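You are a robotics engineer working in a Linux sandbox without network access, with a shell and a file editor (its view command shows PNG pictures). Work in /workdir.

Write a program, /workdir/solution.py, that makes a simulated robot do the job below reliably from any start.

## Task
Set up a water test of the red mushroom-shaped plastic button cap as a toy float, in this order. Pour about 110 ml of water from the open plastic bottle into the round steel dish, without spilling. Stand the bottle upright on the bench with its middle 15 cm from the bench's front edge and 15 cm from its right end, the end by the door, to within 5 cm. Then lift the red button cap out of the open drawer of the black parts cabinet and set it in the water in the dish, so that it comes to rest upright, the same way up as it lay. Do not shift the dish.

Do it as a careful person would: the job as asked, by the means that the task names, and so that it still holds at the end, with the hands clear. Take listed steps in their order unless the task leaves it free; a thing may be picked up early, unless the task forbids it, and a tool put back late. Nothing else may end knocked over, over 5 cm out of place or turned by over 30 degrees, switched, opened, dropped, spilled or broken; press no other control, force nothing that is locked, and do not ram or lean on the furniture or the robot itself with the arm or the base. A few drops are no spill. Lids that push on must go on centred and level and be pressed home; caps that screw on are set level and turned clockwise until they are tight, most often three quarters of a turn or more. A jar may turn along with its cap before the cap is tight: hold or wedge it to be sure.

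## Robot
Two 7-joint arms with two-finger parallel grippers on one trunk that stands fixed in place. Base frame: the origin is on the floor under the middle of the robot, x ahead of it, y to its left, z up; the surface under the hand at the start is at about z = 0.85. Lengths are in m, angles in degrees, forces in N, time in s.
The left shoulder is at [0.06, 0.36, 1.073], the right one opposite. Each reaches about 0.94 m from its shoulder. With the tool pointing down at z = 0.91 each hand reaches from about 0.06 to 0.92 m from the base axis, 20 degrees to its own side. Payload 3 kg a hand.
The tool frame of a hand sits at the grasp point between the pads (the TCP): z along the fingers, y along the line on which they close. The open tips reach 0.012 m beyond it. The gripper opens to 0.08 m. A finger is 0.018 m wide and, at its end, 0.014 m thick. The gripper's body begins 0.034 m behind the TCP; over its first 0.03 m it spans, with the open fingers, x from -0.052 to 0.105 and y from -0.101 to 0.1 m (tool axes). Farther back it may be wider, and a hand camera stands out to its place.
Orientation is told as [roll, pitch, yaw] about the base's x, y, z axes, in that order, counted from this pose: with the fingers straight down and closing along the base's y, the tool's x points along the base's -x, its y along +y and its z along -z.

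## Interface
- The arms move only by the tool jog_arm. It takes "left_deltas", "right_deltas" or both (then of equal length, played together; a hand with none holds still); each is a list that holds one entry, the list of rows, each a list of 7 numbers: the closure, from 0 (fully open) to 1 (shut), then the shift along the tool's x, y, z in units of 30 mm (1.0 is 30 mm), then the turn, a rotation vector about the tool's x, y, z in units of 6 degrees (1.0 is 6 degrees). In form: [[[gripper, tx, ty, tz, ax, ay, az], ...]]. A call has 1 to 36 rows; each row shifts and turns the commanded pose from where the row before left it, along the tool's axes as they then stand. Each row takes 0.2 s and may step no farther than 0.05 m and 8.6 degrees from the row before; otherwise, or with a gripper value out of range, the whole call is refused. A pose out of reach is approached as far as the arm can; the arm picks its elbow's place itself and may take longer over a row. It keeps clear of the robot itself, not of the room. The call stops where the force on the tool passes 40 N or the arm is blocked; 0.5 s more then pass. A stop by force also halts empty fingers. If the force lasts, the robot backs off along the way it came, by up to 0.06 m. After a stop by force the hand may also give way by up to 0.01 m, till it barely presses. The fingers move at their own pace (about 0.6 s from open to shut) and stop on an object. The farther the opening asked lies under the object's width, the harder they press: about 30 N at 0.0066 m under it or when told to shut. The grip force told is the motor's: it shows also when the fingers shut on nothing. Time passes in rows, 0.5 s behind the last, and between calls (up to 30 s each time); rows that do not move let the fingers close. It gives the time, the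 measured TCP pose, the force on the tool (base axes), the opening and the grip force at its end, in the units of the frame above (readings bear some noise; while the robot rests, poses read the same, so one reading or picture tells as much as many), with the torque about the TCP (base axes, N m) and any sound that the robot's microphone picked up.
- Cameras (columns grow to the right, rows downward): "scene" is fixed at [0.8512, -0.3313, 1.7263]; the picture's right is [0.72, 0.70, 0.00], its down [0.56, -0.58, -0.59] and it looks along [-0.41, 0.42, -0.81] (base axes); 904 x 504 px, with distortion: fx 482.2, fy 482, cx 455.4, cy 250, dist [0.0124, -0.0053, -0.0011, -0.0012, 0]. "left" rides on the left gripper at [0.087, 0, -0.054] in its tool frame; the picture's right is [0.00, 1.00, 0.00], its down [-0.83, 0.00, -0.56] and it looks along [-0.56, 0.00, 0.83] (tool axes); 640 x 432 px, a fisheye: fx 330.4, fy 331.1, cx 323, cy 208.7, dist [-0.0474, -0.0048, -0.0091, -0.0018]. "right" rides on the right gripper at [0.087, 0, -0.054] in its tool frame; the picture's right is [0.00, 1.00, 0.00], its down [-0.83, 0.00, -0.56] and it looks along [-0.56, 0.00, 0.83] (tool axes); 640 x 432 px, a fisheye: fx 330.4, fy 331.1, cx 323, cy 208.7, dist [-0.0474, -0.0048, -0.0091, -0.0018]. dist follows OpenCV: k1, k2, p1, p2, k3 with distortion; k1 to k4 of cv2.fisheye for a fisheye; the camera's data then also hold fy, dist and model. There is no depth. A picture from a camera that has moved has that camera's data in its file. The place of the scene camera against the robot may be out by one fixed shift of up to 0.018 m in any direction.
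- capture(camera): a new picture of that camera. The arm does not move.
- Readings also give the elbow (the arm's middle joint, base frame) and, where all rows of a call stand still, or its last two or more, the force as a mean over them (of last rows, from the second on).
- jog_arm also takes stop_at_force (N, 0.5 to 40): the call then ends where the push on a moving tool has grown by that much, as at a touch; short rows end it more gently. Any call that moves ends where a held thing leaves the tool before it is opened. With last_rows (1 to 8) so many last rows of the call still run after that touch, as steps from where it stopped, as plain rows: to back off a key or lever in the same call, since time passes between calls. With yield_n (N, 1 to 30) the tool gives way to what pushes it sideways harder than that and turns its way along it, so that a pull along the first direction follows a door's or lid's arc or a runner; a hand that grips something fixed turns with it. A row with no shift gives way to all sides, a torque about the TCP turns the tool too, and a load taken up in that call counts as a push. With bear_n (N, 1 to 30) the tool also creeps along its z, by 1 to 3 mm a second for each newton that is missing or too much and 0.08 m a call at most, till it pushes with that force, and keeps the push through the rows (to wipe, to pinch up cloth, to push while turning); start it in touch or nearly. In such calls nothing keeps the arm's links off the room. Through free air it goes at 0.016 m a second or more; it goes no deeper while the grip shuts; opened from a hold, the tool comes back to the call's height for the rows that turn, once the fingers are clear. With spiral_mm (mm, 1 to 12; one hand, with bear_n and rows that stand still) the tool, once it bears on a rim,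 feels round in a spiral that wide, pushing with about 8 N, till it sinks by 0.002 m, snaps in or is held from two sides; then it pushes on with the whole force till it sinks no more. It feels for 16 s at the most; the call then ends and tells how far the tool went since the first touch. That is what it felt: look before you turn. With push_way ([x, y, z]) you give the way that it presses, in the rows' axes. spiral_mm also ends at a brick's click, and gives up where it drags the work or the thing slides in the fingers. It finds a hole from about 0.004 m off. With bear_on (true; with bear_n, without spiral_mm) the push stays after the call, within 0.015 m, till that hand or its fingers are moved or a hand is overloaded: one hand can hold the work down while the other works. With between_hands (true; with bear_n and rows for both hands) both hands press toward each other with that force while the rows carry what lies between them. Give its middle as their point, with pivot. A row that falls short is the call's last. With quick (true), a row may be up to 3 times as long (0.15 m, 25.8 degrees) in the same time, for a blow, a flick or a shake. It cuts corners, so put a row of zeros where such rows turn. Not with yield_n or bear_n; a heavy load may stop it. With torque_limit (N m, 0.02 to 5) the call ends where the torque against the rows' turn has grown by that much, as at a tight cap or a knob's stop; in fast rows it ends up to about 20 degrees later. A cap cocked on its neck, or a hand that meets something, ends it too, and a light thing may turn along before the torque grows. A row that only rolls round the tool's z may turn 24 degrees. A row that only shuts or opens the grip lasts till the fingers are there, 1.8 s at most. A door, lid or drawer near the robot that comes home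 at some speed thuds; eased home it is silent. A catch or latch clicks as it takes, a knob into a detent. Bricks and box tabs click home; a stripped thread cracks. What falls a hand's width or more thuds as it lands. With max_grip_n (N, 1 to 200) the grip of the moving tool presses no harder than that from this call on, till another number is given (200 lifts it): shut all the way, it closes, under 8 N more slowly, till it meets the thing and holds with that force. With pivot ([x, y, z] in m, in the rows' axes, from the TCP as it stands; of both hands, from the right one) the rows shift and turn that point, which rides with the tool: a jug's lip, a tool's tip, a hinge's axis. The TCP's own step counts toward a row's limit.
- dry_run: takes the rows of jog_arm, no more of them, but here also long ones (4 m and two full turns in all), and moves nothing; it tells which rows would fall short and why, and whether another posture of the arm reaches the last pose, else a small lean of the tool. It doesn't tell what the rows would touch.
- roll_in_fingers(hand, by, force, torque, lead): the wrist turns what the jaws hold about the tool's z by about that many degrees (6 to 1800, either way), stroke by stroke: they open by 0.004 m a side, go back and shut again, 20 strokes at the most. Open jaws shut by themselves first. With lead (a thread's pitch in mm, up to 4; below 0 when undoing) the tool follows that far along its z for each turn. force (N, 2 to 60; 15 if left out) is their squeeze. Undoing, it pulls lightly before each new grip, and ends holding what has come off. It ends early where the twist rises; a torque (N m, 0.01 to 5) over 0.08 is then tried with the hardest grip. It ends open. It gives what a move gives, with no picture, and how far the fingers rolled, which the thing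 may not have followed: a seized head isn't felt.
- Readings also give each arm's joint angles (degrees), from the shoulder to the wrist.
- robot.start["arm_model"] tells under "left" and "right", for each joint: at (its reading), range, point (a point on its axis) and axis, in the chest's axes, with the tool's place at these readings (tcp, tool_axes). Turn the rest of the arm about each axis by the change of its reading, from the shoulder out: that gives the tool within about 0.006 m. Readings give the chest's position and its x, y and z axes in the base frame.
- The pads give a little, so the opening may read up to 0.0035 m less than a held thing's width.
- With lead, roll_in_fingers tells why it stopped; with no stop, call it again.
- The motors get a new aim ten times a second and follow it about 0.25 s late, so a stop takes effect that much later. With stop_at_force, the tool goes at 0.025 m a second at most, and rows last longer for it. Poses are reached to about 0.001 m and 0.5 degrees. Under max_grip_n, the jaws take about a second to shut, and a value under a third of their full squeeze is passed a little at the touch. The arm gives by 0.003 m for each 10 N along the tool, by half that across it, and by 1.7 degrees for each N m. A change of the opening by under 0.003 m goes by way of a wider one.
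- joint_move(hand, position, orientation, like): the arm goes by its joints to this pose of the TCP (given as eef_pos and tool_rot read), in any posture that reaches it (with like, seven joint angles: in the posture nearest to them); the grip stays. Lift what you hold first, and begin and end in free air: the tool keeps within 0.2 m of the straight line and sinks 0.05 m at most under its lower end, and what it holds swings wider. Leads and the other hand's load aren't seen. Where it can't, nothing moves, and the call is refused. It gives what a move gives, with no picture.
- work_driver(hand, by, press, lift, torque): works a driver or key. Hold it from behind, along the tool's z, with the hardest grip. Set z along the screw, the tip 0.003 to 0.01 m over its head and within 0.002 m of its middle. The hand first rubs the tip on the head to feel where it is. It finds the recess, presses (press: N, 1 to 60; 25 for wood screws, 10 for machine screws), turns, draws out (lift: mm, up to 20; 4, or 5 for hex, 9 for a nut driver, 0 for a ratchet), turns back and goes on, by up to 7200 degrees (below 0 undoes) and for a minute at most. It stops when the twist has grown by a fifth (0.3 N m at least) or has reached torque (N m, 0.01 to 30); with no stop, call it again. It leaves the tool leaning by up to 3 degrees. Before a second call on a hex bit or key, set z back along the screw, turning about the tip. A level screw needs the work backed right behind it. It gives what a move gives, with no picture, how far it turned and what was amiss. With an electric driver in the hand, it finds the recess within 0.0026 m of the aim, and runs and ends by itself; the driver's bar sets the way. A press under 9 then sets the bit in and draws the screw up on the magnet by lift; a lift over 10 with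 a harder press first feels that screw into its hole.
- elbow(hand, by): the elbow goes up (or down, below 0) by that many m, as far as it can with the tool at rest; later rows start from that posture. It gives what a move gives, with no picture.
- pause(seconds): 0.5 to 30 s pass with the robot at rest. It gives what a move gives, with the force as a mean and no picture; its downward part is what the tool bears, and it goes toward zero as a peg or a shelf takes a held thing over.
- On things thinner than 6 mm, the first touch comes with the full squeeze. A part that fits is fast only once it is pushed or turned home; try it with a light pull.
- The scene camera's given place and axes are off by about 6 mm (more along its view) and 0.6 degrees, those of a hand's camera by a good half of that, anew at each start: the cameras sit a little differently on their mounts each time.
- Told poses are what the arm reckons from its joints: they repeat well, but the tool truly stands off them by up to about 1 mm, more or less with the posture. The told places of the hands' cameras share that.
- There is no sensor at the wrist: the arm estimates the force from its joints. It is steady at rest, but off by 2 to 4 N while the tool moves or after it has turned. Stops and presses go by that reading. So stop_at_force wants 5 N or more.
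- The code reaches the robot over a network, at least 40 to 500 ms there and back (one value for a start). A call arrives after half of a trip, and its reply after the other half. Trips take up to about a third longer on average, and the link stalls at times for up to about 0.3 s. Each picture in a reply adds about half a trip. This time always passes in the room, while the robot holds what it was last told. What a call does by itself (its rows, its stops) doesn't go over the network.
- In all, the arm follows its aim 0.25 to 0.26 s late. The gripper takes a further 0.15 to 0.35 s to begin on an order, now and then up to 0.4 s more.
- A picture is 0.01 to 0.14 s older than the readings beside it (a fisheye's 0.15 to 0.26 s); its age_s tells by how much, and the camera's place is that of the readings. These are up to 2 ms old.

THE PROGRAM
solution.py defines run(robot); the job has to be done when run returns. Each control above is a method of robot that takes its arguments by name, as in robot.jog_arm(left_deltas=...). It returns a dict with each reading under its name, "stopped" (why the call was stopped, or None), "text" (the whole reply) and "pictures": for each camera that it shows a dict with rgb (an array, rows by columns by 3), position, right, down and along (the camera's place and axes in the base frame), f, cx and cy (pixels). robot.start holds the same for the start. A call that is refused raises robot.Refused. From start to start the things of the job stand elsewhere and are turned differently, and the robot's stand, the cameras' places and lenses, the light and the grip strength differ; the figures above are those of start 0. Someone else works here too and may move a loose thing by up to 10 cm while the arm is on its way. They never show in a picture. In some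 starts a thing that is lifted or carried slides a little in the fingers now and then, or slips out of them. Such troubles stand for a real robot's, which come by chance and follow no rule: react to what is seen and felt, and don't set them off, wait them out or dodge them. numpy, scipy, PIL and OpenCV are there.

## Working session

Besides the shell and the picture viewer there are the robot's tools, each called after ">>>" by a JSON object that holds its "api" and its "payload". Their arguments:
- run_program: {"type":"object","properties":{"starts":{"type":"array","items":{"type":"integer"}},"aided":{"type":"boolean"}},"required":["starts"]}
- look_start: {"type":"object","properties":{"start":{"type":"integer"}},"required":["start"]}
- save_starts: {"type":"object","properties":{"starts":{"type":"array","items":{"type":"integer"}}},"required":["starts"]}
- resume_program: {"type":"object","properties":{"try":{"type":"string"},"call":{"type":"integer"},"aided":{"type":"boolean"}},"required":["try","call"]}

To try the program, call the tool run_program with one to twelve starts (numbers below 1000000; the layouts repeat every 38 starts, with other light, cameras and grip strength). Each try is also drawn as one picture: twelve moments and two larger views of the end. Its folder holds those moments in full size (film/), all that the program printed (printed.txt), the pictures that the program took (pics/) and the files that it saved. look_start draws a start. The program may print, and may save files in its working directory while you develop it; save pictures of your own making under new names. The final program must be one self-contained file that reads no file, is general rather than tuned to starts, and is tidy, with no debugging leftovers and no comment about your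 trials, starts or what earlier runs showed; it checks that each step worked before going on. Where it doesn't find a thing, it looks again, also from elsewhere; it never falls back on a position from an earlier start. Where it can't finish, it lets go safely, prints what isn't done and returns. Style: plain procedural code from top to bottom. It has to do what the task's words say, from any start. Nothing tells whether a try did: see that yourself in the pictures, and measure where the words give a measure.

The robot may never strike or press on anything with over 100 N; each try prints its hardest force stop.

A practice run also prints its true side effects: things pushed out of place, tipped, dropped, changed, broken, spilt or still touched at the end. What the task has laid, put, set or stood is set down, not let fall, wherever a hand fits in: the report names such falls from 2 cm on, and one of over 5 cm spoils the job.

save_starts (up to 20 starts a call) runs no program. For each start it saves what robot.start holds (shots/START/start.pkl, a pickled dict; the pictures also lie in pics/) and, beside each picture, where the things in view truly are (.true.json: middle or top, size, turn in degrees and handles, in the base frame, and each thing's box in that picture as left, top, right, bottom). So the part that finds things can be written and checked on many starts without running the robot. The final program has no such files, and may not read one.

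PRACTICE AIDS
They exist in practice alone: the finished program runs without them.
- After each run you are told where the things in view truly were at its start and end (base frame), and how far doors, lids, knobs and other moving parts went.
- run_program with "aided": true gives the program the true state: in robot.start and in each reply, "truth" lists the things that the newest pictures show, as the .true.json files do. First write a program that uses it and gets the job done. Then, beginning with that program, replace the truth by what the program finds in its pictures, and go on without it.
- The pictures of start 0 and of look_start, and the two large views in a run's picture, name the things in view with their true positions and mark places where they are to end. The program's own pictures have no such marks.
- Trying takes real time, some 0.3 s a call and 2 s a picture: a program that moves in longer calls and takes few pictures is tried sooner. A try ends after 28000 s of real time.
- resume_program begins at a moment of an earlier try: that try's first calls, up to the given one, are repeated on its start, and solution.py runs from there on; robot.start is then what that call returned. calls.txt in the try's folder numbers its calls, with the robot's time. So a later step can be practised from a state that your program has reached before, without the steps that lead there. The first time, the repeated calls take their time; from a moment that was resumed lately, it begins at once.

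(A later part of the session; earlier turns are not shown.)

View /workdir/tmp/m.png

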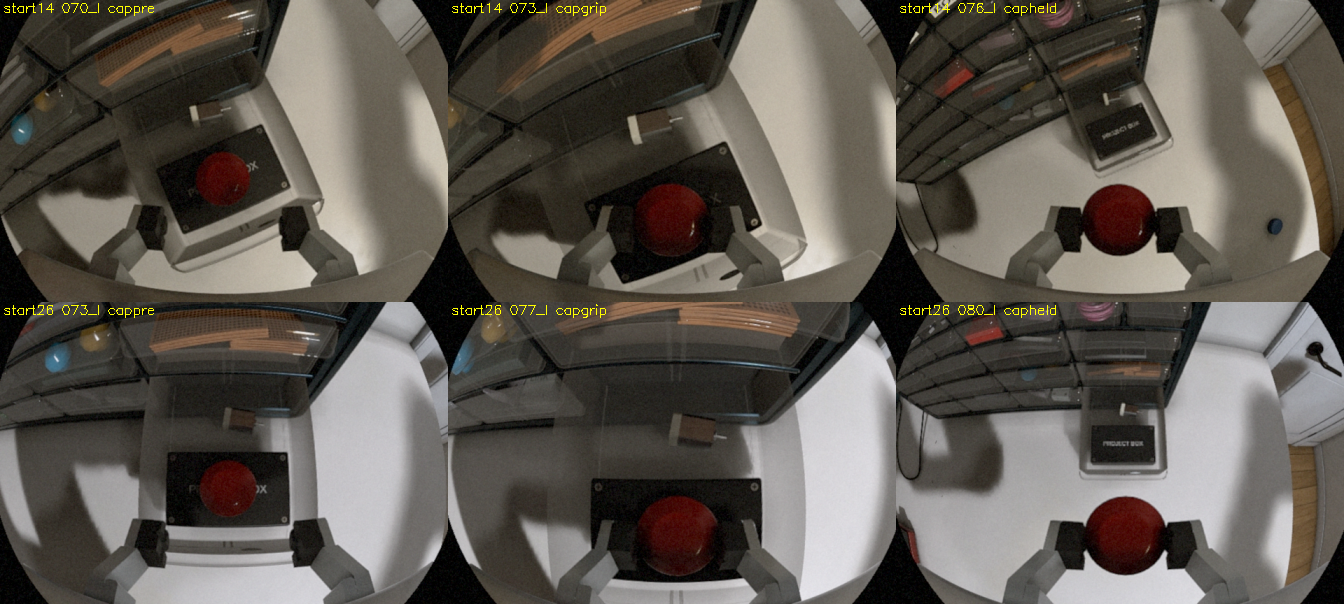

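```bash
cd /workdir && ls && cat src/a_head.py src/b_geom.py
```

```text
dev
layouts.json
lg
mont.py
pics
runs
shots
show.py
solution.py
src
start0
tab.py
tmp
"""Pour water into the dish, stand the bottle by the bench's corner, float the button cap.

A pose is [x, y, z, heading, dip]: the TCP, the compass direction in which the fingers
lean and their angle under the level (degrees), with the camera on top. Headings are not
wrapped, so they also tell which way round the wrist is wound.
"""
import cv2
import numpy as np
from scipy import ndimage
from scipy.optimize import least_squares
from scipy.spatial.transform import Rotation

UP = np.array([0.0, 0.0, 1.0])

# The job.
POUR_ML = 110.0
GOAL_FROM_EDGES = 0.15
BENCH_Z = 0.85

# Shapes of the things (m).
BOTTLE_RADIUS = 0.029
BOTTLE_HEIGHT = 0.158
MOUTH_RADIUS = 0.013
RING_RADIUS = 0.0145
RING_HEIGHT = 0.141
DISH_RADIUS = 0.0516
DISH_FLOOR_RADIUS = 0.0434
DISH_HEIGHT = 0.0347
LID_RADIUS = 0.016
LID_HEIGHT = 0.016
CAP_RADIUS = 0.019
CAP_HEIGHT = 0.019

# The hand: its camera, and balls (x, y, z, radius) that cover it, in tool axes.
CAMERA_PLACE = np.array([0.087, 0.0, -0.054])
CAMERA_SIGHT = np.array([-0.56, 0.0, 0.828])
HAND_BALLS = np.array(
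    [[0, y, -0.055, 0.023] for y in (-0.08, -0.04, 0, 0.04, 0.08)]
    + [[0, y, -0.085, 0.028] for y in (-0.075, -0.035, 0.035, 0.075)]
    + [[0, y, -0.125, 0.028] for y in (-0.062, 0.062)]
    + [[-0.036, 0, -0.074, 0.02], [-0.036, 0, -0.094, 0.02], [0.087, 0, -0.054, 0.02],
       [0, 0, -0.14, 0.045], [0, 0, -0.19, 0.047], [0, 0, -0.235, 0.05]])
FULL_OPENING = 0.08

# How the bottle is held: height of the grasp, dip of the fingers, its axis beyond the TCP.
GRASP_HEIGHT = 0.08
GRASP_DIP = 10.0
GRASP_DEPTH = 0.004


# ---------------------------------------------------------------- geometry

def unit(v):
    return v / np.linalg.norm(v, axis=-1, keepdims=True)


def compass(heading):
    a = np.radians(heading)
    return np.stack([np.cos(a), np.sin(a), np.zeros_like(a)], -1)


def tool_axes(pose):
    """Rotation matrices (columns x, y, z) of one pose or of an array of poses."""
    ahead = compass(pose[..., 3])
    dip = np.radians(pose[..., 4])[..., None]
    x = np.sin(dip) * ahead + np.cos(dip) * UP
    z = np.cos(dip) * ahead - np.sin(dip) * UP
    return np.stack([x, np.cross(z, x), z], -1)


def pose_with(tool_point, place, heading, dip):
    """The pose that brings a point given in tool axes to a place."""
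    pose = np.array([*place, heading, dip], float)
    pose[:3] -= tool_axes(pose) @ tool_point
    return pose


def view_pose(target, distance, heading, dip):
    return pose_with(CAMERA_PLACE + distance * CAMERA_SIGHT, target, heading, dip)


def shifted(pose, shift):
    return pose + np.r_[shift, 0.0, 0.0]


def raised(pose, z):
    return shifted(pose, max(0.0, z - pose[2]) * UP)


# ---------------------------------------------------------------- planning

def arm_model(start, hand):
    told = start["arm_model"][hand]
    chest, axes = np.array(start["chest position"]), np.array(start["chest axes"])
    return dict(at=np.array(told["at"]), range=np.array(told["range"]),
                point=np.array(told["point"]) @ axes + chest,
                axis=unit(np.array(told["axis"]) @ axes),
                tcp=np.array(told["tcp"]) @ axes + chest,
                tool=Rotation.from_matrix((np.array(told["tool_axes"]) @ axes).T).as_matrix())


def forward(arm, joints):
    """TCP, tool axes, joint points and joint axes for each row of joint angles."""
    turn = np.tile(np.eye(3), (len(joints), 1, 1))
    shift = np.zeros((len(joints), 3))
    points, axes = [], []
    for i, (point, axis) in enumerate(zip(arm["point"], arm["axis"])):
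        points.append(turn @ point + shift)
        axes.append(turn @ axis)
        change = np.outer(joints[:, i] - arm["at"][i], axis)
        turn = turn @ Rotation.from_rotvec(change, degrees=True).as_matrix()
        shift = points[-1] - turn @ point
    return turn @ arm["tcp"] + shift, turn @ arm["tool"], np.stack(points, 1), np.stack(axes, 1)


def step_joints(arm, joints, poses):
    """The least change of the joints that reaches nearby poses, and the distance left."""
    wanted = tool_axes(poses)
    for _ in range(4):
        tcp, tool, points, axes = forward(arm, joints)
        twist = Rotation.from_matrix(wanted @ tool.transpose(0, 2, 1)).as_rotvec()
        error = np.hstack([poses[:, :3] - tcp, 0.3 * twist])
        rates = np.concatenate([np.cross(axes, tcp[:, None] - points), 0.3 * axes], 2)
        square = rates.transpose(0, 2, 1) @ rates + 5e-5 * np.eye(6)
        change = np.degrees(rates @ np.linalg.solve(square, error[..., None]))[..., 0]
        joints = np.clip(joints + np.clip(change, -15, 15), *arm["range"].T)
    return joints, np.linalg.norm(error, axis=1)


def arm_balls(arm, joints, tool_balls):
    """Centres and radii of balls that cover the tool, then the wrist and the forearm."""
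    tcp, tool, points, axes = forward(arm, joints)
    wrist, elbow = points[:, 4], points[:, 3]
    links = [wrist, wrist + 0.08 * axes[:, 5], (wrist + points[:, 6]) / 2]
    links += [wrist + s * (elbow - wrist) for s in (0.3, 0.55, 0.8, 1.0)]
    on_tool = tcp[:, None] + tool_balls[:, :3] @ tool.transpose(0, 2, 1)
    return (np.concatenate([on_tool, np.stack(links, 1)], 1),
            np.r_[tool_balls[:, 3], 0.056, 0.054, 0.05, 0.07, 0.07, 0.08, 0.09])


def gap_to_post(points, foot, radius, height):
    side = np.linalg.norm(points[..., :2] - foot[:2], axis=-1) - radius
    above = points[..., 2] - foot[2] - height
    return np.hypot(np.maximum(side, 0), np.maximum(above, 0))


def gap_to_box(points, low, high):
    return np.linalg.norm(np.maximum(np.maximum(low - points, points - high), 0), axis=-1)


def clearance(job, hand, joints, load, ignore):
    """Least distance of the arm and its load from the room, for each row of joints."""
    centres, radii = arm_balls(job["arm"][hand], joints, np.vstack([load, HAND_BALLS]))
    other = "left" if hand == "right" else "right"
    others, other_radii = arm_balls(job["arm"][other], joint_angles(job, other)[None], HAND_BALLS)
    apart = np.linalg.norm(centres[:, :, None] - others[0], axis=-1) - other_radii
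    gap = apart.min(2) - 0.03
    for name, (low, high) in job["boxes"].items():
        if name not in ignore:
            gap = np.minimum(gap, gap_to_box(centres, low, high))
    on_tool = slice(0, len(load) + len(HAND_BALLS))
    shoulder = job["arm"][hand]["point"][0]
    gap[:, on_tool] = np.minimum(gap[:, on_tool], gap_to_post(centres[:, on_tool], shoulder, 0.13, 0.2))
    bare = slice(len(load), None)
    gap[:, bare] = np.minimum(gap[:, bare], centres[:, bare, 2] - BENCH_Z)
    for name, radius, height in (("bottle", BOTTLE_RADIUS, BOTTLE_HEIGHT),
                                 ("dish", DISH_RADIUS, DISH_HEIGHT), ("lid", LID_RADIUS, LID_HEIGHT)):
        if job[name] is not None and name not in ignore:
            gap[:, bare] = np.minimum(gap[:, bare], gap_to_post(centres[:, bare], job[name], radius, height))
    return (gap - radii).min(1)


def rate_paths(job, hand, paths, load=(), ignore=None):
    """How safely the arm can follow each path: over 0 it can, at 1 it has room to spare.

    ignore maps a thing's name to the legs, counted from the end, on which the hand may come close to it.
    """
    arm, paths = job["arm"][hand], np.array(paths)
    load = np.reshape(load, (-1, 4))
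    joints = np.tile(joint_angles(job, hand), (len(paths), 1))
    here = np.tile(job["pose"][hand], (len(paths), 1))
    worst = np.ones((len(paths), paths.shape[1]))
    for leg in range(paths.shape[1]):
        way = paths[:, leg] - here
        near = [name for name, legs in (ignore or {}).items() if leg - paths.shape[1] in legs]
        steps = int(max(np.abs(way[:, :3]).max() / 0.025, np.abs(way[:, 3:]).max() / 6)) + 1
        for share in np.arange(1, steps + 1) / steps:
            joints, miss = step_joints(arm, joints, here + share * way)
            slack = np.minimum(joints - arm["range"][:, 0], arm["range"][:, 1] - joints).min(1)
            _, _, points, axes = forward(arm, joints)
            links = np.linalg.norm(points[:, [3, 4, 4]] - points[:, [0, 3, 0]], axis=-1)
            bend = np.linalg.norm(np.cross(axes[:, 4], axes[:, 6]), axis=1)
            worst[:, leg] = np.min([worst[:, leg], (slack - 2) / 15, 1.2 - miss / 0.002, bend / 0.3,
                                    0.3 + (links[:, 0] + links[:, 1] - links[:, 2]) / 0.03,
                                    clearance(job, hand, joints, load, near) / 0.025], axis=0)
        here = paths[:, leg]
    return worst.min(1) + 0.1 * (worst.mean(1) - 1) * (worst.min(1) > 0.1)


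def best_path(job, hand, paths, load=(), ignore=None, costs=0.0, enough=0.7):
    """The safest of the paths and the detour that leads to it, if one is needed.

    Gives (None, None) where the arm can follow none of them.
    """
    here = job["pose"][hand]
    side = 1 if hand == "left" else -1
    turning = np.abs(np.array(paths)[:, 0, 3] - here[3])
    best, choice = -np.inf, (None, None)
    for hub in (None, (0.45, 0.12 * side), (0.45, 0.36 * side)):
        routes = []
        for path in paths:
            detour = []
            if hub:
                z = max(here[2], path[0][2])
                detour = [np.array([*hub, z, side * np.clip(side * end[3], 60, 220),
                                    end[4] if len(load) else 70.0]) for end in (here, path[0])]
            routes.append(detour + list(path))
        rating = rate_paths(job, hand, routes, load, ignore)
        merit = np.where(rating > 0.1, rating - turning / 2000 - costs - 0.05 * len(detour), -np.inf)
        k = np.argmax(merit)
        if merit[k] > best:
            best, choice = merit[k], (routes[k][:len(detour)], list(paths[k]))
            job["rating"] = rating[k]  # DEV
            if rating[k] >= enough:
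                break
    return choice


def headings(hand, step=10):
    """The headings that the wrist of a hand can be wound to."""
    return np.arange(-270.0, 91.0, step) * (1 if hand == "right" else -1)


def joint_angles(job, hand):
    return np.array(job["reply"][hand + "_joint angles"], float)
```

```bash
cd /workdir && cat src/c_motion.py src/dev.py dev/aided.py
```

```text
# ---------------------------------------------------------------- moving

class Unfinished(Exception):
    """A step of the job could not be done."""


def measured(job, hand):
    """The TCP and the tool's axes as the arm reads them."""
    turn = Rotation.from_euler("xyz", job["reply"][hand + "_tool_rot"], degrees=True)
    return np.array(job["reply"][hand + "_eef_pos"]), turn.as_matrix() @ np.diag([-1.0, 1.0, -1.0])


def measured_pose(job, hand, near_heading):
    tcp, axes = measured(job, hand)
    heading = np.degrees(np.arctan2(axes[0, 1], -axes[1, 1]))
    heading += 360 * np.round((near_heading - heading) / 360)
    return np.r_[tcp, heading, np.degrees(np.arctan2(-axes[2, 2], axes[2, 0]))]


def jog(job, hand, poses, **options):
    """One call that takes the hand through the poses, a row each; gives why it stopped, if it did."""
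    tcp, axes = measured(job, hand)
    rows = []
    for pose in poses:
        next_axes = tool_axes(pose)
        turn = Rotation.from_matrix(axes.T @ next_axes).as_rotvec(degrees=True)
        rows.append([job["closure"][hand], *((pose[:3] - tcp) @ axes / 0.03).tolist(), *(turn / 6).tolist()])
        tcp, axes = pose[:3], next_axes
    job["reply"] = job["robot"].jog_arm(**{hand + "_deltas": [rows]}, **options)
    tcp, axes = measured(job, hand)
    misses = [np.linalg.norm(p[:3] - tcp) + 0.1 * np.linalg.norm(tool_axes(p) - axes) for p in poses]
    job["pose"][hand] = measured_pose(job, hand, poses[int(np.argmin(misses))][3])
    dev_jog(job, hand, poses)  # DEV
    return job["reply"]["stopped"] or (misses[-1] > 0.012 and "the arm fell short") or None


def eased(start, end, rows):
    share = np.arange(1, rows + 1) / rows
    return list(start + np.multiply.outer(share * share * (3 - 2 * share), end - start))


def try_move(job, hand, path, pace=1.0, **options):
    """Go from pose to pose, easing in and out; gives why it stopped, if it did."""
    calls, here = [[]], job["pose"][hand]
    for pose in path:
        way = pose - here
        rows = 1.5 * max(np.linalg.norm(way[:3]) / 0.045, np.linalg.norm(way[3:]) / 8.0) / pace
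        parts = int(rows // 34) + 1
        for part in range(parts):
            poses = eased(here + way * part / parts, here + way * (part + 1) / parts, int(rows / parts) + 2)
            if len(calls[-1]) + len(poses) > 36:
                calls.append([])
            calls[-1] += poses
        here = pose
    for poses in calls:
        stopped = poses and jog(job, hand, poses, **options)
        if stopped:
            return stopped
    return None


def move(job, hand, path, pace=1.0, **options):
    stopped = try_move(job, hand, path, pace, **options)
    if stopped:
        raise Unfinished(f"the {hand} arm was stopped ({stopped})")


def set_opening(job, hand, opening, rows=3, **options):
    """Open or shut the fingers in place; gives the opening that they came to."""
    job["closure"][hand] = float(np.clip(1 - opening / FULL_OPENING, 0, 1))
    jog(job, hand, [job["pose"][hand]] * rows, **options)
    return job["reply"][hand + "_opening"]


np.set_printoptions(precision=4, suppress=True, linewidth=220)
import json as _json
_LOG = []


def dev(*a):
    _LOG.append(" ".join(str(x) for x in a))
    open("log.txt", "w").write("\n".join(_LOG) + "\n")


def dev_truth(job, reply):
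    for t in reply.get("truth") or []:
        job.setdefault("truth", {})[t["name"]] = t


def dev_jog(job, hand, poses):
    r = job["reply"]
    dev_truth(job, r)
    known = ("eef_pos", "tool_rot", "force", "torque", "opening", "joint", "elbow", "chest", "clock")
    extra = [l for l in r["text"].split("\n") if not any(k in l.split(":")[0] for k in known)]
    dev("  jog", hand[0], r["clock"], len(poses), job["pose"][hand].round(3), "err", ((job["pose"][hand] - poses[-1]) * [1e3, 1e3, 1e3, 1, 1]).round(1),
        "q", np.round(r[hand + "_joint angles"]).astype(int), "F", r[hand + "_ft_force"], "o", r[hand + "_opening"], r[hand + "_finger_force"], r["stopped"] or "", extra or "")


def dev_pic(job, camera, reply, tag):
    dev_truth(job, reply)
    T = {t["name"]: t for t in reply.get("truth") or []}
    dev("PIC", _json.dumps(dict(camera=camera, tag=tag, pose=job["pose"].get(camera, np.zeros(5)).tolist(),
        truth={k: T[n]["centre"] + [T[n]["tilt"]] for k, n in dict(bottle="distilled water bottle", dish="parts dish", cap="mushroom button cap", lid="lid").items() if n in T})))


def snap(job, camera, tag=""):
    reply = job["robot"].capture(camera=camera)
    dev_pic(job, camera, reply, tag)
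    return reply["pictures"][camera]


def in_hand(r, h):
    return np.array([r, 0, h - GRASP_HEIGHT]) @ tool_axes(np.array([0, 0, 0, 0, GRASP_DIP])) + [0, 0, GRASP_DEPTH]


def lip_height(t):
    a = np.radians(t)
    base = 0.158 * np.cos(a) + 0.016 * np.sin(a)
    return max(0.068, base + np.interp(t, [0, 40, 70], [0.06, 0.05, 0.023]))


def run(robot):
    s = robot.start
    job = dict(robot=robot, reply=s, arm={h: arm_model(s, h) for h in ("left", "right")}, closure=dict(left=0.0, right=0.0),
               bottle=None, dish=None, lid=None, boxes={})
    job["pose"] = {h: measured_pose(job, h, a) for h, a in (("left", 180), ("right", -180))}
    dev_truth(job, s)
    foot = lambda n: np.r_[job["truth"][n]["centre"][:2], 0.85]
    for hand, side in (("left", 1), ("right", -1)):
        for p in ([0.64, 0.2 * side, 1.22, 180 * side, 80], [0.48, 0.22 * side, 1.28, 180 * side, 62]):
            move(job, hand, [np.array(p)])
            snap(job, hand, "survey")
        if hand == "left":
            move(job, "left", [np.array([0.3, 0.7, 1.2, 210, 90])])
    snap(job, "scene", "survey")
    cap = np.array(job["truth"]["mushroom button cap"]["centre"])
    job["boxes"] = dict(cabinet=(cap + [0.06, -0.075, -0.06], cap + [0.3, 0.43, 0.34]), drawer=(cap + [-0.058, -0.06, -0.06], cap + [0.07, 0.06, 0.012]))
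    goal = np.r_[cap[:2] - [0.447, 0.191], 0.85]
    job.update(bottle=foot("distilled water bottle"), dish=foot("parts dish"), lid=foot("lid"))
    hand = "right"
    for dip, dist in ((60, 0.2), (30, 0.18)):
        d, p = best_path(job, hand, [[view_pose(job["bottle"] + RING_HEIGHT * UP, dist, a, dip)] for a in headings(hand)])
        move(job, hand, d + p)
        snap(job, hand, "bottle")
    for k in range(3):
        job.update(bottle=foot("distilled water bottle"))
        P = []
        for a in headings(hand):
            g = pose_with(in_hand(0, 0), job["bottle"], a, GRASP_DIP)
            pre = shifted(g, -0.05 * compass(a))
            P.append([raised(pre, 1.1), pre, g, shifted(g, 0.06 * UP)])
        d, p = best_path(job, hand, P, ignore={"bottle": [-2, -1]})
        move(job, hand, d + p[:1])
        snap(job, hand, "hover")
        if np.linalg.norm(job["bottle"] - foot("distilled water bottle")) > 0.003:
            continue
        move(job, hand, p[1:2])
        snap(job, hand, "pre")
        if np.linalg.norm(job["bottle"] - foot("distilled water bottle")) < 0.003:
            break
        move(job, hand, p[:1])
    move(job, hand, p[2:3], 0.4)
    set_opening(job, hand, 0, max_grip_n=35)
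    snap(job, hand, "gripped")
    move(job, hand, p[3:], 0.4)
    job["bottle"] = None
    snap(job, hand, "lifted")
    job["dish"] = foot("parts dish")
    load = [[*in_hand(0, h), 0.033] for h in (0.02, 0.06, 0.1, 0.135)]
    at = lambda a, t: pose_with(in_hand(0.013, 0.158), job["dish"] - 0.012 * compass(a) + lip_height(t) * UP, a, GRASP_DIP + t)
    d, p = best_path(job, hand, [[at(a, t) for t in (0, 30, 60, 78, 92, 60, 0)] for a in headings(hand)], load)
    a = p[0][3]
    move(job, hand, d + p[:1], 0.7)
    snap(job, hand, "before")
    jog(job, hand, [at(a, t) for t in eased(0.0, 60.0, 20)])
    snap(job, hand, "tilt60")
    jog(job, hand, [at(a, t) for t in eased(60.0, 76.0, 10)])
    T = 90.0 + int(s["right_eef_pos"][0] * 1e4) % 4
    jog(job, hand, [at(a, t) for t in np.linspace(76, T, 30)])
    dev("TILT", T, job["pose"][hand][4] - GRASP_DIP)
    jog(job, hand, [at(a, T)] * 36)
    snap(job, hand, "end")
    jog(job, hand, [at(a, t) for t in eased(T, 0.0, 24)] + [at(a, 0)] * 8)
    snap(job, hand, "after")
    P = []
    for a in headings(hand):
        g = pose_with(in_hand(0, 0), goal, a, GRASP_DIP)
        pre = shifted(g, -0.05 * compass(a))
        P.append([shifted(g, 0.06 * UP), g, pre, raised(pre, 1.1)])
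    d, p = best_path(job, hand, P, load)
    move(job, hand, d + p[:1] + [shifted(p[1], 0.012 * UP)], 0.7)
    try_move(job, hand, [shifted(p[1], -0.006 * UP)], 0.05, stop_at_force=5)
    snap(job, hand, "set")
    set_opening(job, hand, 0.08)
    move(job, hand, p[2:3], 0.4)
    snap(job, hand, "stood")
    move(job, hand, p[3:])
    job["bottle"] = goal
    if cap[1] > 0:
        move(job, hand, [raised(job["pose"][hand], 1.2), np.array([0.35, -0.6, 1.2, -200, 90])])
        hand = "left"
    for dip, dist in ((56, 0.2), (15, 0.17)):
        d, p = best_path(job, hand, [[raised(v, 1.12), v, raised(v, 1.12)] for a in headings(hand) for v in [view_pose(job["dish"] + 0.02 * UP, dist, a, dip)]])
        move(job, hand, d + p[:2])
        snap(job, hand, "dish")
        move(job, hand, p[2:])
    way = cap - job["arm"][hand]["point"][0]
    a0 = np.degrees(np.arctan2(way[1], way[0]))
    set_opening(job, hand, 0.058)
    P, costs, G = [], [], []
    for dip, depth, cost in ((50, 0.006, 0), (46, 0.007, 0.1), (42, 0.009, 0.15)):
      for a in (0.0, a0 / 2, a0):
        g = pose_with([-0.002, 0, depth], cap + [0, 0, 0.002], a, dip)
        pre = shifted(g, 0.05 * UP - 0.025 * compass(a))
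        P.append([shifted(g, 0.2 * UP - 0.1 * compass(a)), pre, g, pre])
        costs.append(cost)
    d, p = best_path(job, hand, P, ignore={"drawer": [-2, -1]}, costs=np.array(costs), enough=0.25)
    dev("cap plan", job["rating"], d, p)
    move(job, hand, d + p[:1])
    snap(job, hand, "caphigh")
    move(job, hand, p[1:2])
    snap(job, hand, "cappre")
    try_move(job, hand, p[2:3], 0.3, stop_at_force=8)
    set_opening(job, hand, 0, 8, max_grip_n=12)
    snap(job, hand, "capgrip")
    held = (cap - p[2][:3]) @ tool_axes(p[2])
    move(job, hand, [shifted(p[2], 0.025 * UP), p[1], p[0]], 0.5)
    snap(job, hand, "capheld")
    P = []
    for a in headings(hand):
        g = pose_with(held, job["dish"] + 0.021 * UP + 0.005 * compass(a), a, p[2][4])
        P.append([raised(g, 1.1), shifted(g, 0.06 * UP), g, shifted(g, 0.06 * UP)])
    d, p = best_path(job, hand, P, ignore={"dish": [-2, -1]})
    move(job, hand, d + p[:2])
    snap(job, hand, "overdish")
    try_move(job, hand, p[2:3], 0.3, stop_at_force=8)
    set_opening(job, hand, 0.048)
    move(job, hand, p[3:], 0.3)
    robot.pause(seconds=3)
    snap(job, hand, "final")
    move(job, hand, p[:1])
```

```bash
cd /workdir && cat dev/cam.py dev/level.py; cat lg show.py mont.py; ls dev runs; nproc; free -g
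```

```text
import numpy as np, json, cv2, pickle, glob
from PIL import Image
from scipy import ndimage as ndi
np.set_printoptions(precision=4,suppress=True,linewidth=200)
def load(f):
    c=json.load(open(f[:-4]+'.json'))
    c={k:(np.array(v) if isinstance(v,list) else v) for k,v in c.items()}
    c['rgb']=np.array(Image.open(f).convert('RGB'));return c
def project(c,P):
    Q=(np.asarray(P)-c['position'])@np.array([c['right'],c['down'],c['along']]).T
    x,y,z=Q[...,0],Q[...,1],Q[...,2];k=c['dist']
    if c['model']=='fisheye':
        r=np.hypot(x,y)+1e-12;t=np.arctan2(r,z);t2=np.minimum(t,1.25)**2
        s=t*(1+t2*(k[0]+t2*(k[1]+t2*(k[2]+t2*k[3]))))/r;u,v=x*s,y*s
    else:
        z=np.maximum(z,1e-6);a,b=x/z,y/z;r2=np.minimum(a*a+b*b,3);s=1+r2*(k[0]+r2*(k[1]+r2*k[4]))
        u=a*s+2*k[2]*a*b+k[3]*(r2+2*a*a);v=b*s+k[2]*(r2+2*b*b)+2*k[3]*a*b
    return np.stack([c['f']*u+c['cx'],c['fy']*v+c['cy']],-1)
def rays(c,uv):
    uv=np.asarray(uv,float);K=np.array([[c['f'],0,c['cx']],[0,c['fy'],c['cy']],[0,0,1]])
    un=cv2.fisheye.undistortPoints if c['model']=='fisheye' else cv2.undistortPoints
    n=un(uv.reshape(-1,1,2),K,np.array(c['dist'],float)).reshape(-1,2)
    d=np.c_[n,np.ones(len(n))]@np.array([c['right'],c['down'],c['along']])
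    return (d/np.linalg.norm(d,axis=1)[:,None]).reshape(uv.shape[:-1]+(3,))
def circle(c,r,n=90):
    a=np.arange(n)*2*np.pi/n;return np.asarray(c)+r*np.c_[np.cos(a),np.sin(a),0*a]
def stretch(im,lo=1,hi=99):
    a,b=np.percentile(im,[lo,hi]);return np.clip((im-a)/(b-a)*255,0,255).astype(np.uint8)
from scipy.optimize import least_squares
from scipy.spatial.transform import Rotation as Rot
def sample(im,uv):
    return ndi.map_coordinates(im,[uv[...,1],uv[...,0]],order=1,mode='nearest')
def mounted(c,x):
    A=np.array([c['right'],c['down'],c['along']]);B=Rot.from_rotvec(x[3:6]).as_matrix().T@A
    return dict(c,position=c['position']+x[:3]@A,right=B[0],down=B[1],along=B[2])
def on_plane(c,uv,z):
    d=rays(c,uv);return c['position']+d*((z-c['position'][2])/d[...,2])[...,None]
def radial(c,im,ctr,r,w,n=72,m=41):
    a=np.arange(n)*2*np.pi/n;rr=r+np.linspace(-w,w,m)
    P=np.asarray(ctr)+rr[None,:,None]*np.c_[np.cos(a),np.sin(a),0*a][:,None]
    uv=project(c,P);return uv,sample(im,uv)
def tagged(run):
    """pictures of a run with their tags"""
    fs=[f for f in sorted(glob.glob(run+'/pics/*.png')) if not f.split('/')[-1].startswith('000')]
    L=[json.loads(l[4:]) for l in open(run+'/log.txt') if l.startswith('PIC')]
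    assert len(fs)==len(L),(run,len(fs),len(L))
    for f,l in zip(fs,L): l['file']=f;assert l['camera'] in f
    return L
import sys;sys.path.insert(0,'/workdir/dev')
from cam import *
exec(open('/workdir/src/a_head.py').read()+open('/workdir/src/b_geom.py').read())
def logs(c,s=0.8): return np.log(cv2.GaussianBlur(c['rgb'].astype(np.float32),(0,0),s)+6)
def ringfit(c,ctr,axis,ahead,free=True):
    L=logs(c,1.0);im=L[...,2]-L[...,0]
    a=np.arange(90)*2*np.pi/90
    def core(x):
        ax=unit(axis+x[3]*ahead+x[4]*np.cross(axis,ahead));e2=unit(np.cross(ax,ahead));e1=np.cross(e2,ax)
        rad=np.outer(np.cos(a),e1)+np.outer(np.sin(a),e2);return ctr+x[:3]+RING_RADIUS*rad,np.cross(ax,rad),ax
    x=np.zeros(5)
    for w in (0.012,0.006,0.004,0.004):
        P,T,_=core(x);N=unit(np.cross(T,P-c['position']));o=np.arange(-w,w,0.0001)
        v=sample(im,project(c,P[:,None]+o[:,None]*N[:,None]))
        r=-ndi.gaussian_filter1d(v,14,axis=1,order=2,mode='nearest');X=P+o[r.argmax(1),None]*N
        s=least_squares(lambda x:np.r_[((core(x)[0]-X)*N).sum(1)/0.0003,x[3:]/(0.1 if free and w<0.01 else 1e-4)],x,loss='soft_l1',x_scale=[1e-3]*3+[.05]*2);x=s.x
    return ctr+x[:3],core(x)[2],x,np.median(np.abs(s.fun))*0.3
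def unwrap(c,im,ring,axis,ahead,r=0.0283,hs=np.arange(0.11,0.0,-0.0005),an=np.radians(np.arange(-130,131,1.0))):
    side=np.cross(UP,ahead);rad=np.outer(np.cos(an),ahead)-np.outer(np.sin(an),side)
    P=ring+np.outer(hs-RING_HEIGHT,axis)[:,None]+r*rad
    uv=project(c,P).astype(np.float32);return cv2.remap(im,uv[...,0],uv[...,1],cv2.INTER_LINEAR)
if __name__=='__main__':
  out=[]
  for run in sys.argv[1:]:
    row=[]
    for l in tagged(run):
        if l['tag'] in('gripped','lifted','before','after','set','tilt60','end') and l['camera']=='right':
            c=load(l['file']);pose=np.array(l['pose']);R=tool_axes(pose)@tool_axes(np.array([0,0,0,0,GRASP_DIP])).T
            ctr=pose[:3]+tool_axes(pose)[:,2]*GRASP_DEPTH+R[:,2]*(RING_HEIGHT-GRASP_HEIGHT)
            ring,ax,x,e=ringfit(c,ctr,R[:,2],R[:,0])
            ring3,_,x3,e3=ringfit(c,ctr,R[:,2],R[:,0],False)
            print(run[-7:],l['tag'],(x[:3]@R*1000).round(2),np.degrees(x[3:]).round(2),round(e,2),'|',(x3[:3]@R*1000).round(2),round(e3,2))
            if l['tag'] in('gripped','before','after'):
                L=logs(c);g=unwrap(c,L.mean(2),ring3,R[:,2],R[:,0]);t=unwrap(c,cv2.GaussianBlur(L[...,2]+L[...,1]-2*L[...,0],(0,0),1.2),ring3,R[:,2],R[:,0])
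                row+=[np.clip(128+(g-ndi.gaussian_filter(g,8))*900,0,255),np.clip(128+(t-np.median(t))*900,0,255)]
    out.append(np.hstack(row))
  Image.fromarray(np.vstack(out).astype(np.uint8)).save('/workdir/tmp/m.png')
#!/bin/bash
sed 's/\["[a-z]* joints allow[^]]*\]"\]//; s/"[a-z]* joints allow[^]]*\]"//; s/"pose": [^]]*\], //; s/  */ /g; s/\[ /[/g; s/"//g; s/, /,/g; s/; the commanded pose.*//' $1/log.txt
import sys;sys.path.insert(0,'/workdir/dev')
from cam import *
cols=int(sys.argv[1]);sc=float(sys.argv[2]);tags=sys.argv[3].split(',');ims=[]
for r in sys.argv[4:]:
    for l in tagged(r):
        if l['tag'] in tags or l['file'].split('/')[-1][:3] in tags:
            im=cv2.resize((255*(load(l['file'])['rgb']/255.)**0.7).astype(np.uint8),(int(640*sc),int(432*sc)),interpolation=cv2.INTER_AREA if sc<1 else cv2.INTER_CUBIC)
            cv2.putText(im,r.split('_')[-1]+' '+l['file'].split('/')[-1][:5]+' '+l['tag'],(3,12),0,0.45,(255,255,0));ims.append(im)
while len(ims)%cols: ims.append(0*ims[0])
Image.fromarray(np.vstack([np.hstack(ims[i:i+cols]) for i in range(0,len(ims),cols)])).save('/workdir/tmp/m.png')
import sys
from PIL import Image, ImageDraw
cols=int(sys.argv[1]);sc=float(sys.argv[2]);fs=sys.argv[3:]
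ims=[Image.open(f).convert('RGB') for f in fs]
w=int(max(i.width for i in ims)*sc);h=int(max(i.height for i in ims)*sc)
W=Image.new('RGB',(w*cols,h*((len(ims)+cols-1)//cols)))
for k,(i,f) in enumerate(zip(ims,fs)):
    i=i.resize((int(i.width*sc),int(i.height*sc)),Image.LANCZOS);ImageDraw.Draw(i).text((3,3),f.replace('runs/','').replace('pics/',''),fill=(255,255,0))
    W.paste(i,(w*(k%cols),h*(k//cols)))
W.save('/workdir/tmp/m.png')
dev:
aided.py
cam.py
e1.py
e2.py
e3.py
kin.py
level.py
lib0.py
plan_test.py
why.py

runs:
003_start1
004_start11
005_start11
006_start16
007_start30
007_start4
007_start9
008_start14
008_start26
008_start3
008_start30
008_start34
008_start5
2
               total        used        free      shared  buff/cache   available
Mem:               3           0           3           0           0           3
Swap:              0           0           0
```

```bash
cd /workdir && python3 show.py 3 0.9 survey runs/008_start26 && cat shots/0/pics/000_scene.true.json | head -c 3000; ls shots/0 shots/0/pics
```

```text
{"time_s": 0.0, "things": [{"name": "distilled water bottle", "centre": [0.744, -0.124, 0.929], "size": [0.058, 0.058, 0.158], "yaw": 151.0, "tilt": 0, "foot_top_z": [0.85, 1.008], "box": [474, 400, 512, 454]}, {"name": "parts dish", "centre": [0.377, 0.228, 0.867], "size": [0.104, 0.101, 0.035], "yaw": 145.0, "tilt": 0, "foot_top_z": [0.85, 0.885], "box": [470, 192, 496, 231]}, {"name": "bench front strip", "top": [0.41, 0.65, 0.85], "size": [1.84, 0.22], "yaw": -90.0}, {"name": "mushroom button cap", "centre": [0.877, 0.021, 0.907], "size": [0.038, 0.038, 0.019], "yaw": -90.0, "tilt": 0, "foot_top_z": [0.898, 0.917], "box": [597, 409, 621, 433]}, {"name": "lid", "centre": [0.6, -0.18, 0.858], "size": [0.032, 0.032, 0.016], "yaw": -90.0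, "tilt": 0, "foot_top_z": [0.85, 0.866], "box": [402, 393, 420, 413]}, {"name": "relay", "centre": [0.96, -0.02, 1.11], "size": [0.022, 0.018, 0.02], "yaw": -90.0, "tilt": 0, "foot_top_z": [1.1, 1.12], "box": [683, 430, 692, 440]}, {"name": "sweep button", "centre": [0.587, 0.558, 0.883], "handles": [[0.587, 0.558, 0.886]], "moves": "slides", "axis": [0.0, 0.0, -1.0], "now": -0.0, "shut_open": [0.0, 0.003], "box": [624, 177, 631, 183]}, {"name": "battery pack", "centre": [0.641, 0.562, 0.896], "size": [0.044, 0.048, 0.03], "yaw": -90.0, "tilt": 0, "foot_top_z": [0.881, 0.911], "box": [635, 173, 666, 200]}, {"name": "servo tester switch", "centre": [0.587, 0.594, 0.882], "handles": [[0.586, 0.594, 0.886]], "moves": "turns", "axis": [0.0, 1.0, 0.0], "pivot": [0.587, 0.594, 0.882], "now": -12.0, "shut_open": [-12.0, 12.0], "box": [631, 169, 641, 176]}, {"name": "motors drawer", "centre": [1.019, -0.009, 1.157], "handles": [[0.941, -0.009, 1.174]], "moves": "slides", "axis": [-1.0, 0.0, 0.0], "now": 0.0, "shut_open": [0.0, 0.118], "box": [687, 393, 714, 439]}, {"name": "fifth-lowest-row far-right drawer", "centre": [1.015, -0.009, 1.112], "handles": [[0.937, -0.009, 1.129]], "moves": "slides", "axis": [-1.0, 0.0, 0.0], "now": 0.004, "shut_open": [0.0, 0.118], "box": [670, 403, 699, 449]}, {"name": "servo horn", "centre": [0.649, 0.628, 0.921], "moves": "turns", "axis": [0.0, 0.0, -1.0], "pivot": [0.641, 0.628, 0.919], "now": -0.0, "shut_open": [-92.0, 92.0], "box": [666, 162, 679, 170]}, {"name": "proto drawer", "centre": [1.018, 0.021, 1.2], "handles": [[0.941, 0.021, 1.219]], "moves": "slides", "axis": [-1.0, 0.0, 0.0], "now": 0.0, "shut_open": [0.0, 0.118], "box": [704, 342, 765, 428]}, {"name": "battery box", "centre": [0.975, 0.029, 1.013], "size": [0.064, 0.042, 0.025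], "yaw": -91.0, "tilt": 0, "foot_top_z": [1.001, 1.026]}, {"name": "fourth-lowest-row far-right drawer", "centre": [1.019, -0.009, 1.067], "handles": [[0.941, -0.009, 1.084]], "moves": "slides", "axis": [-1.0, 0.0, 0.0], "now": 0.0, "shut_open": [0.0, 0.118], "box": [660, 418, 679, 458]}, {"name": "servo tester", "centre": [0.615, 0.6, 0.884], "size": [0.136, 0.11, 0.069], "yaw": -90.0, "tilt": 0, "foot_top_z": [0.85, 0.919], "box": [610, 154, 679shots/0:
pics
start.pkl

shots/0/pics:
000_left.json
000_left.png
000_left.true.json
000_right.json
000_right.png
000_right.true.json
000_scene.json
000_scene.png
000_scene.true.json
```

View /workdir/tmp/m.png

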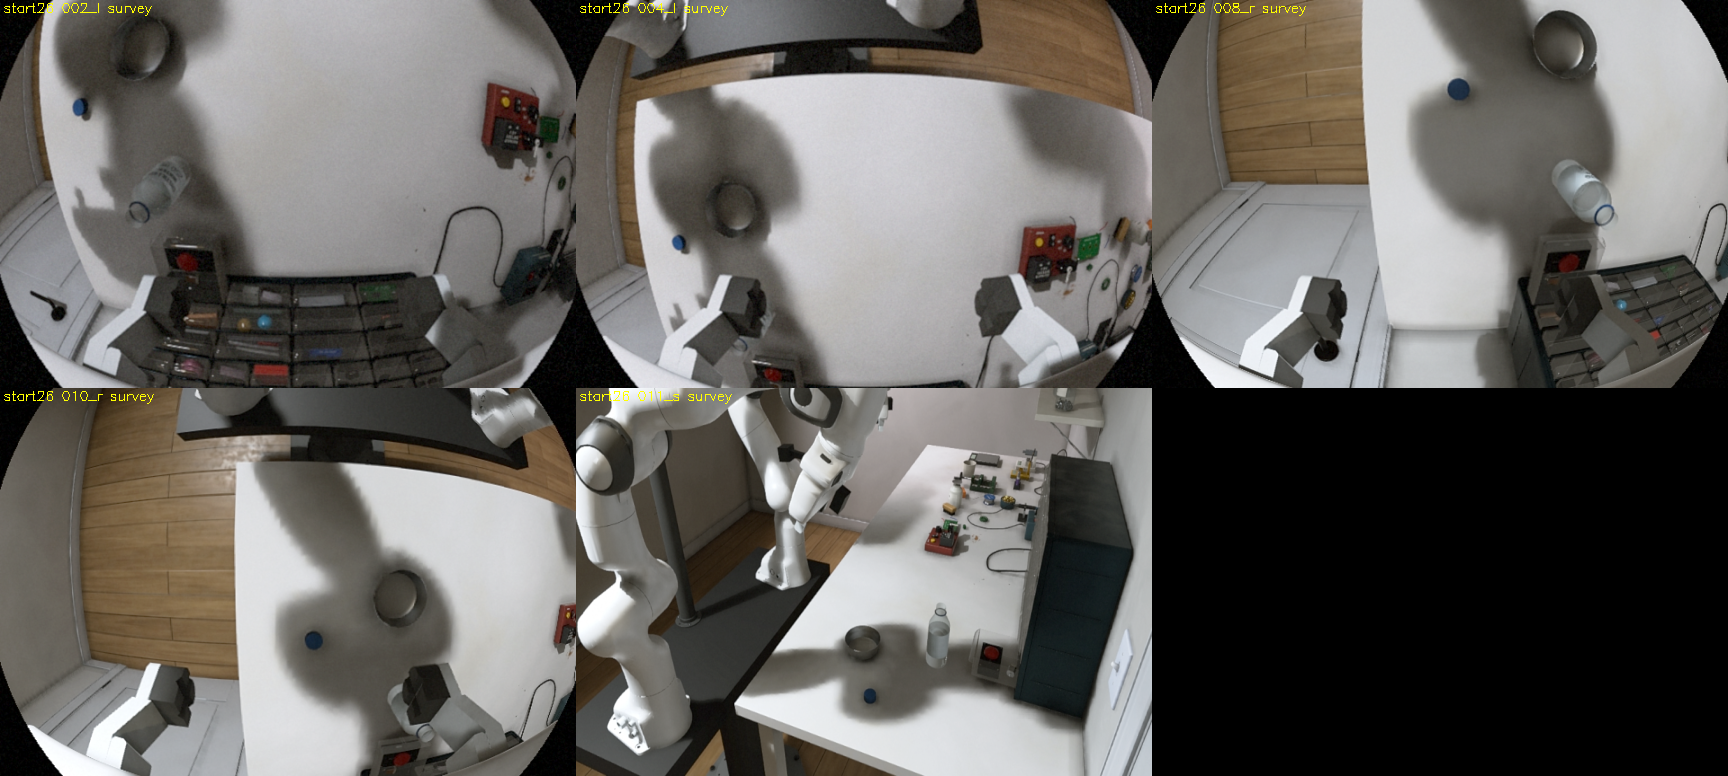

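View /workdir/start0/pics/000_scene.png

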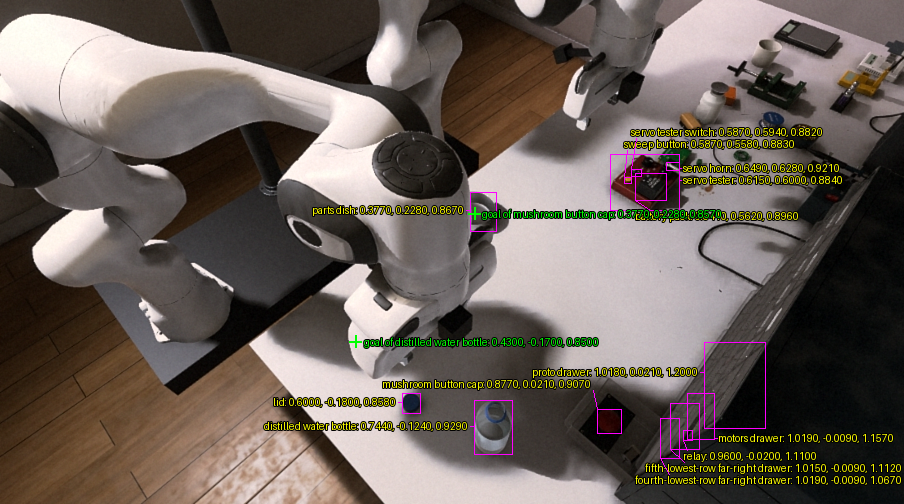

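```bash
cd /workdir && python3 show.py 3 0.9 pre,before,tilt60,end,after,stood runs/008_start26
```

```text
(no output)
```

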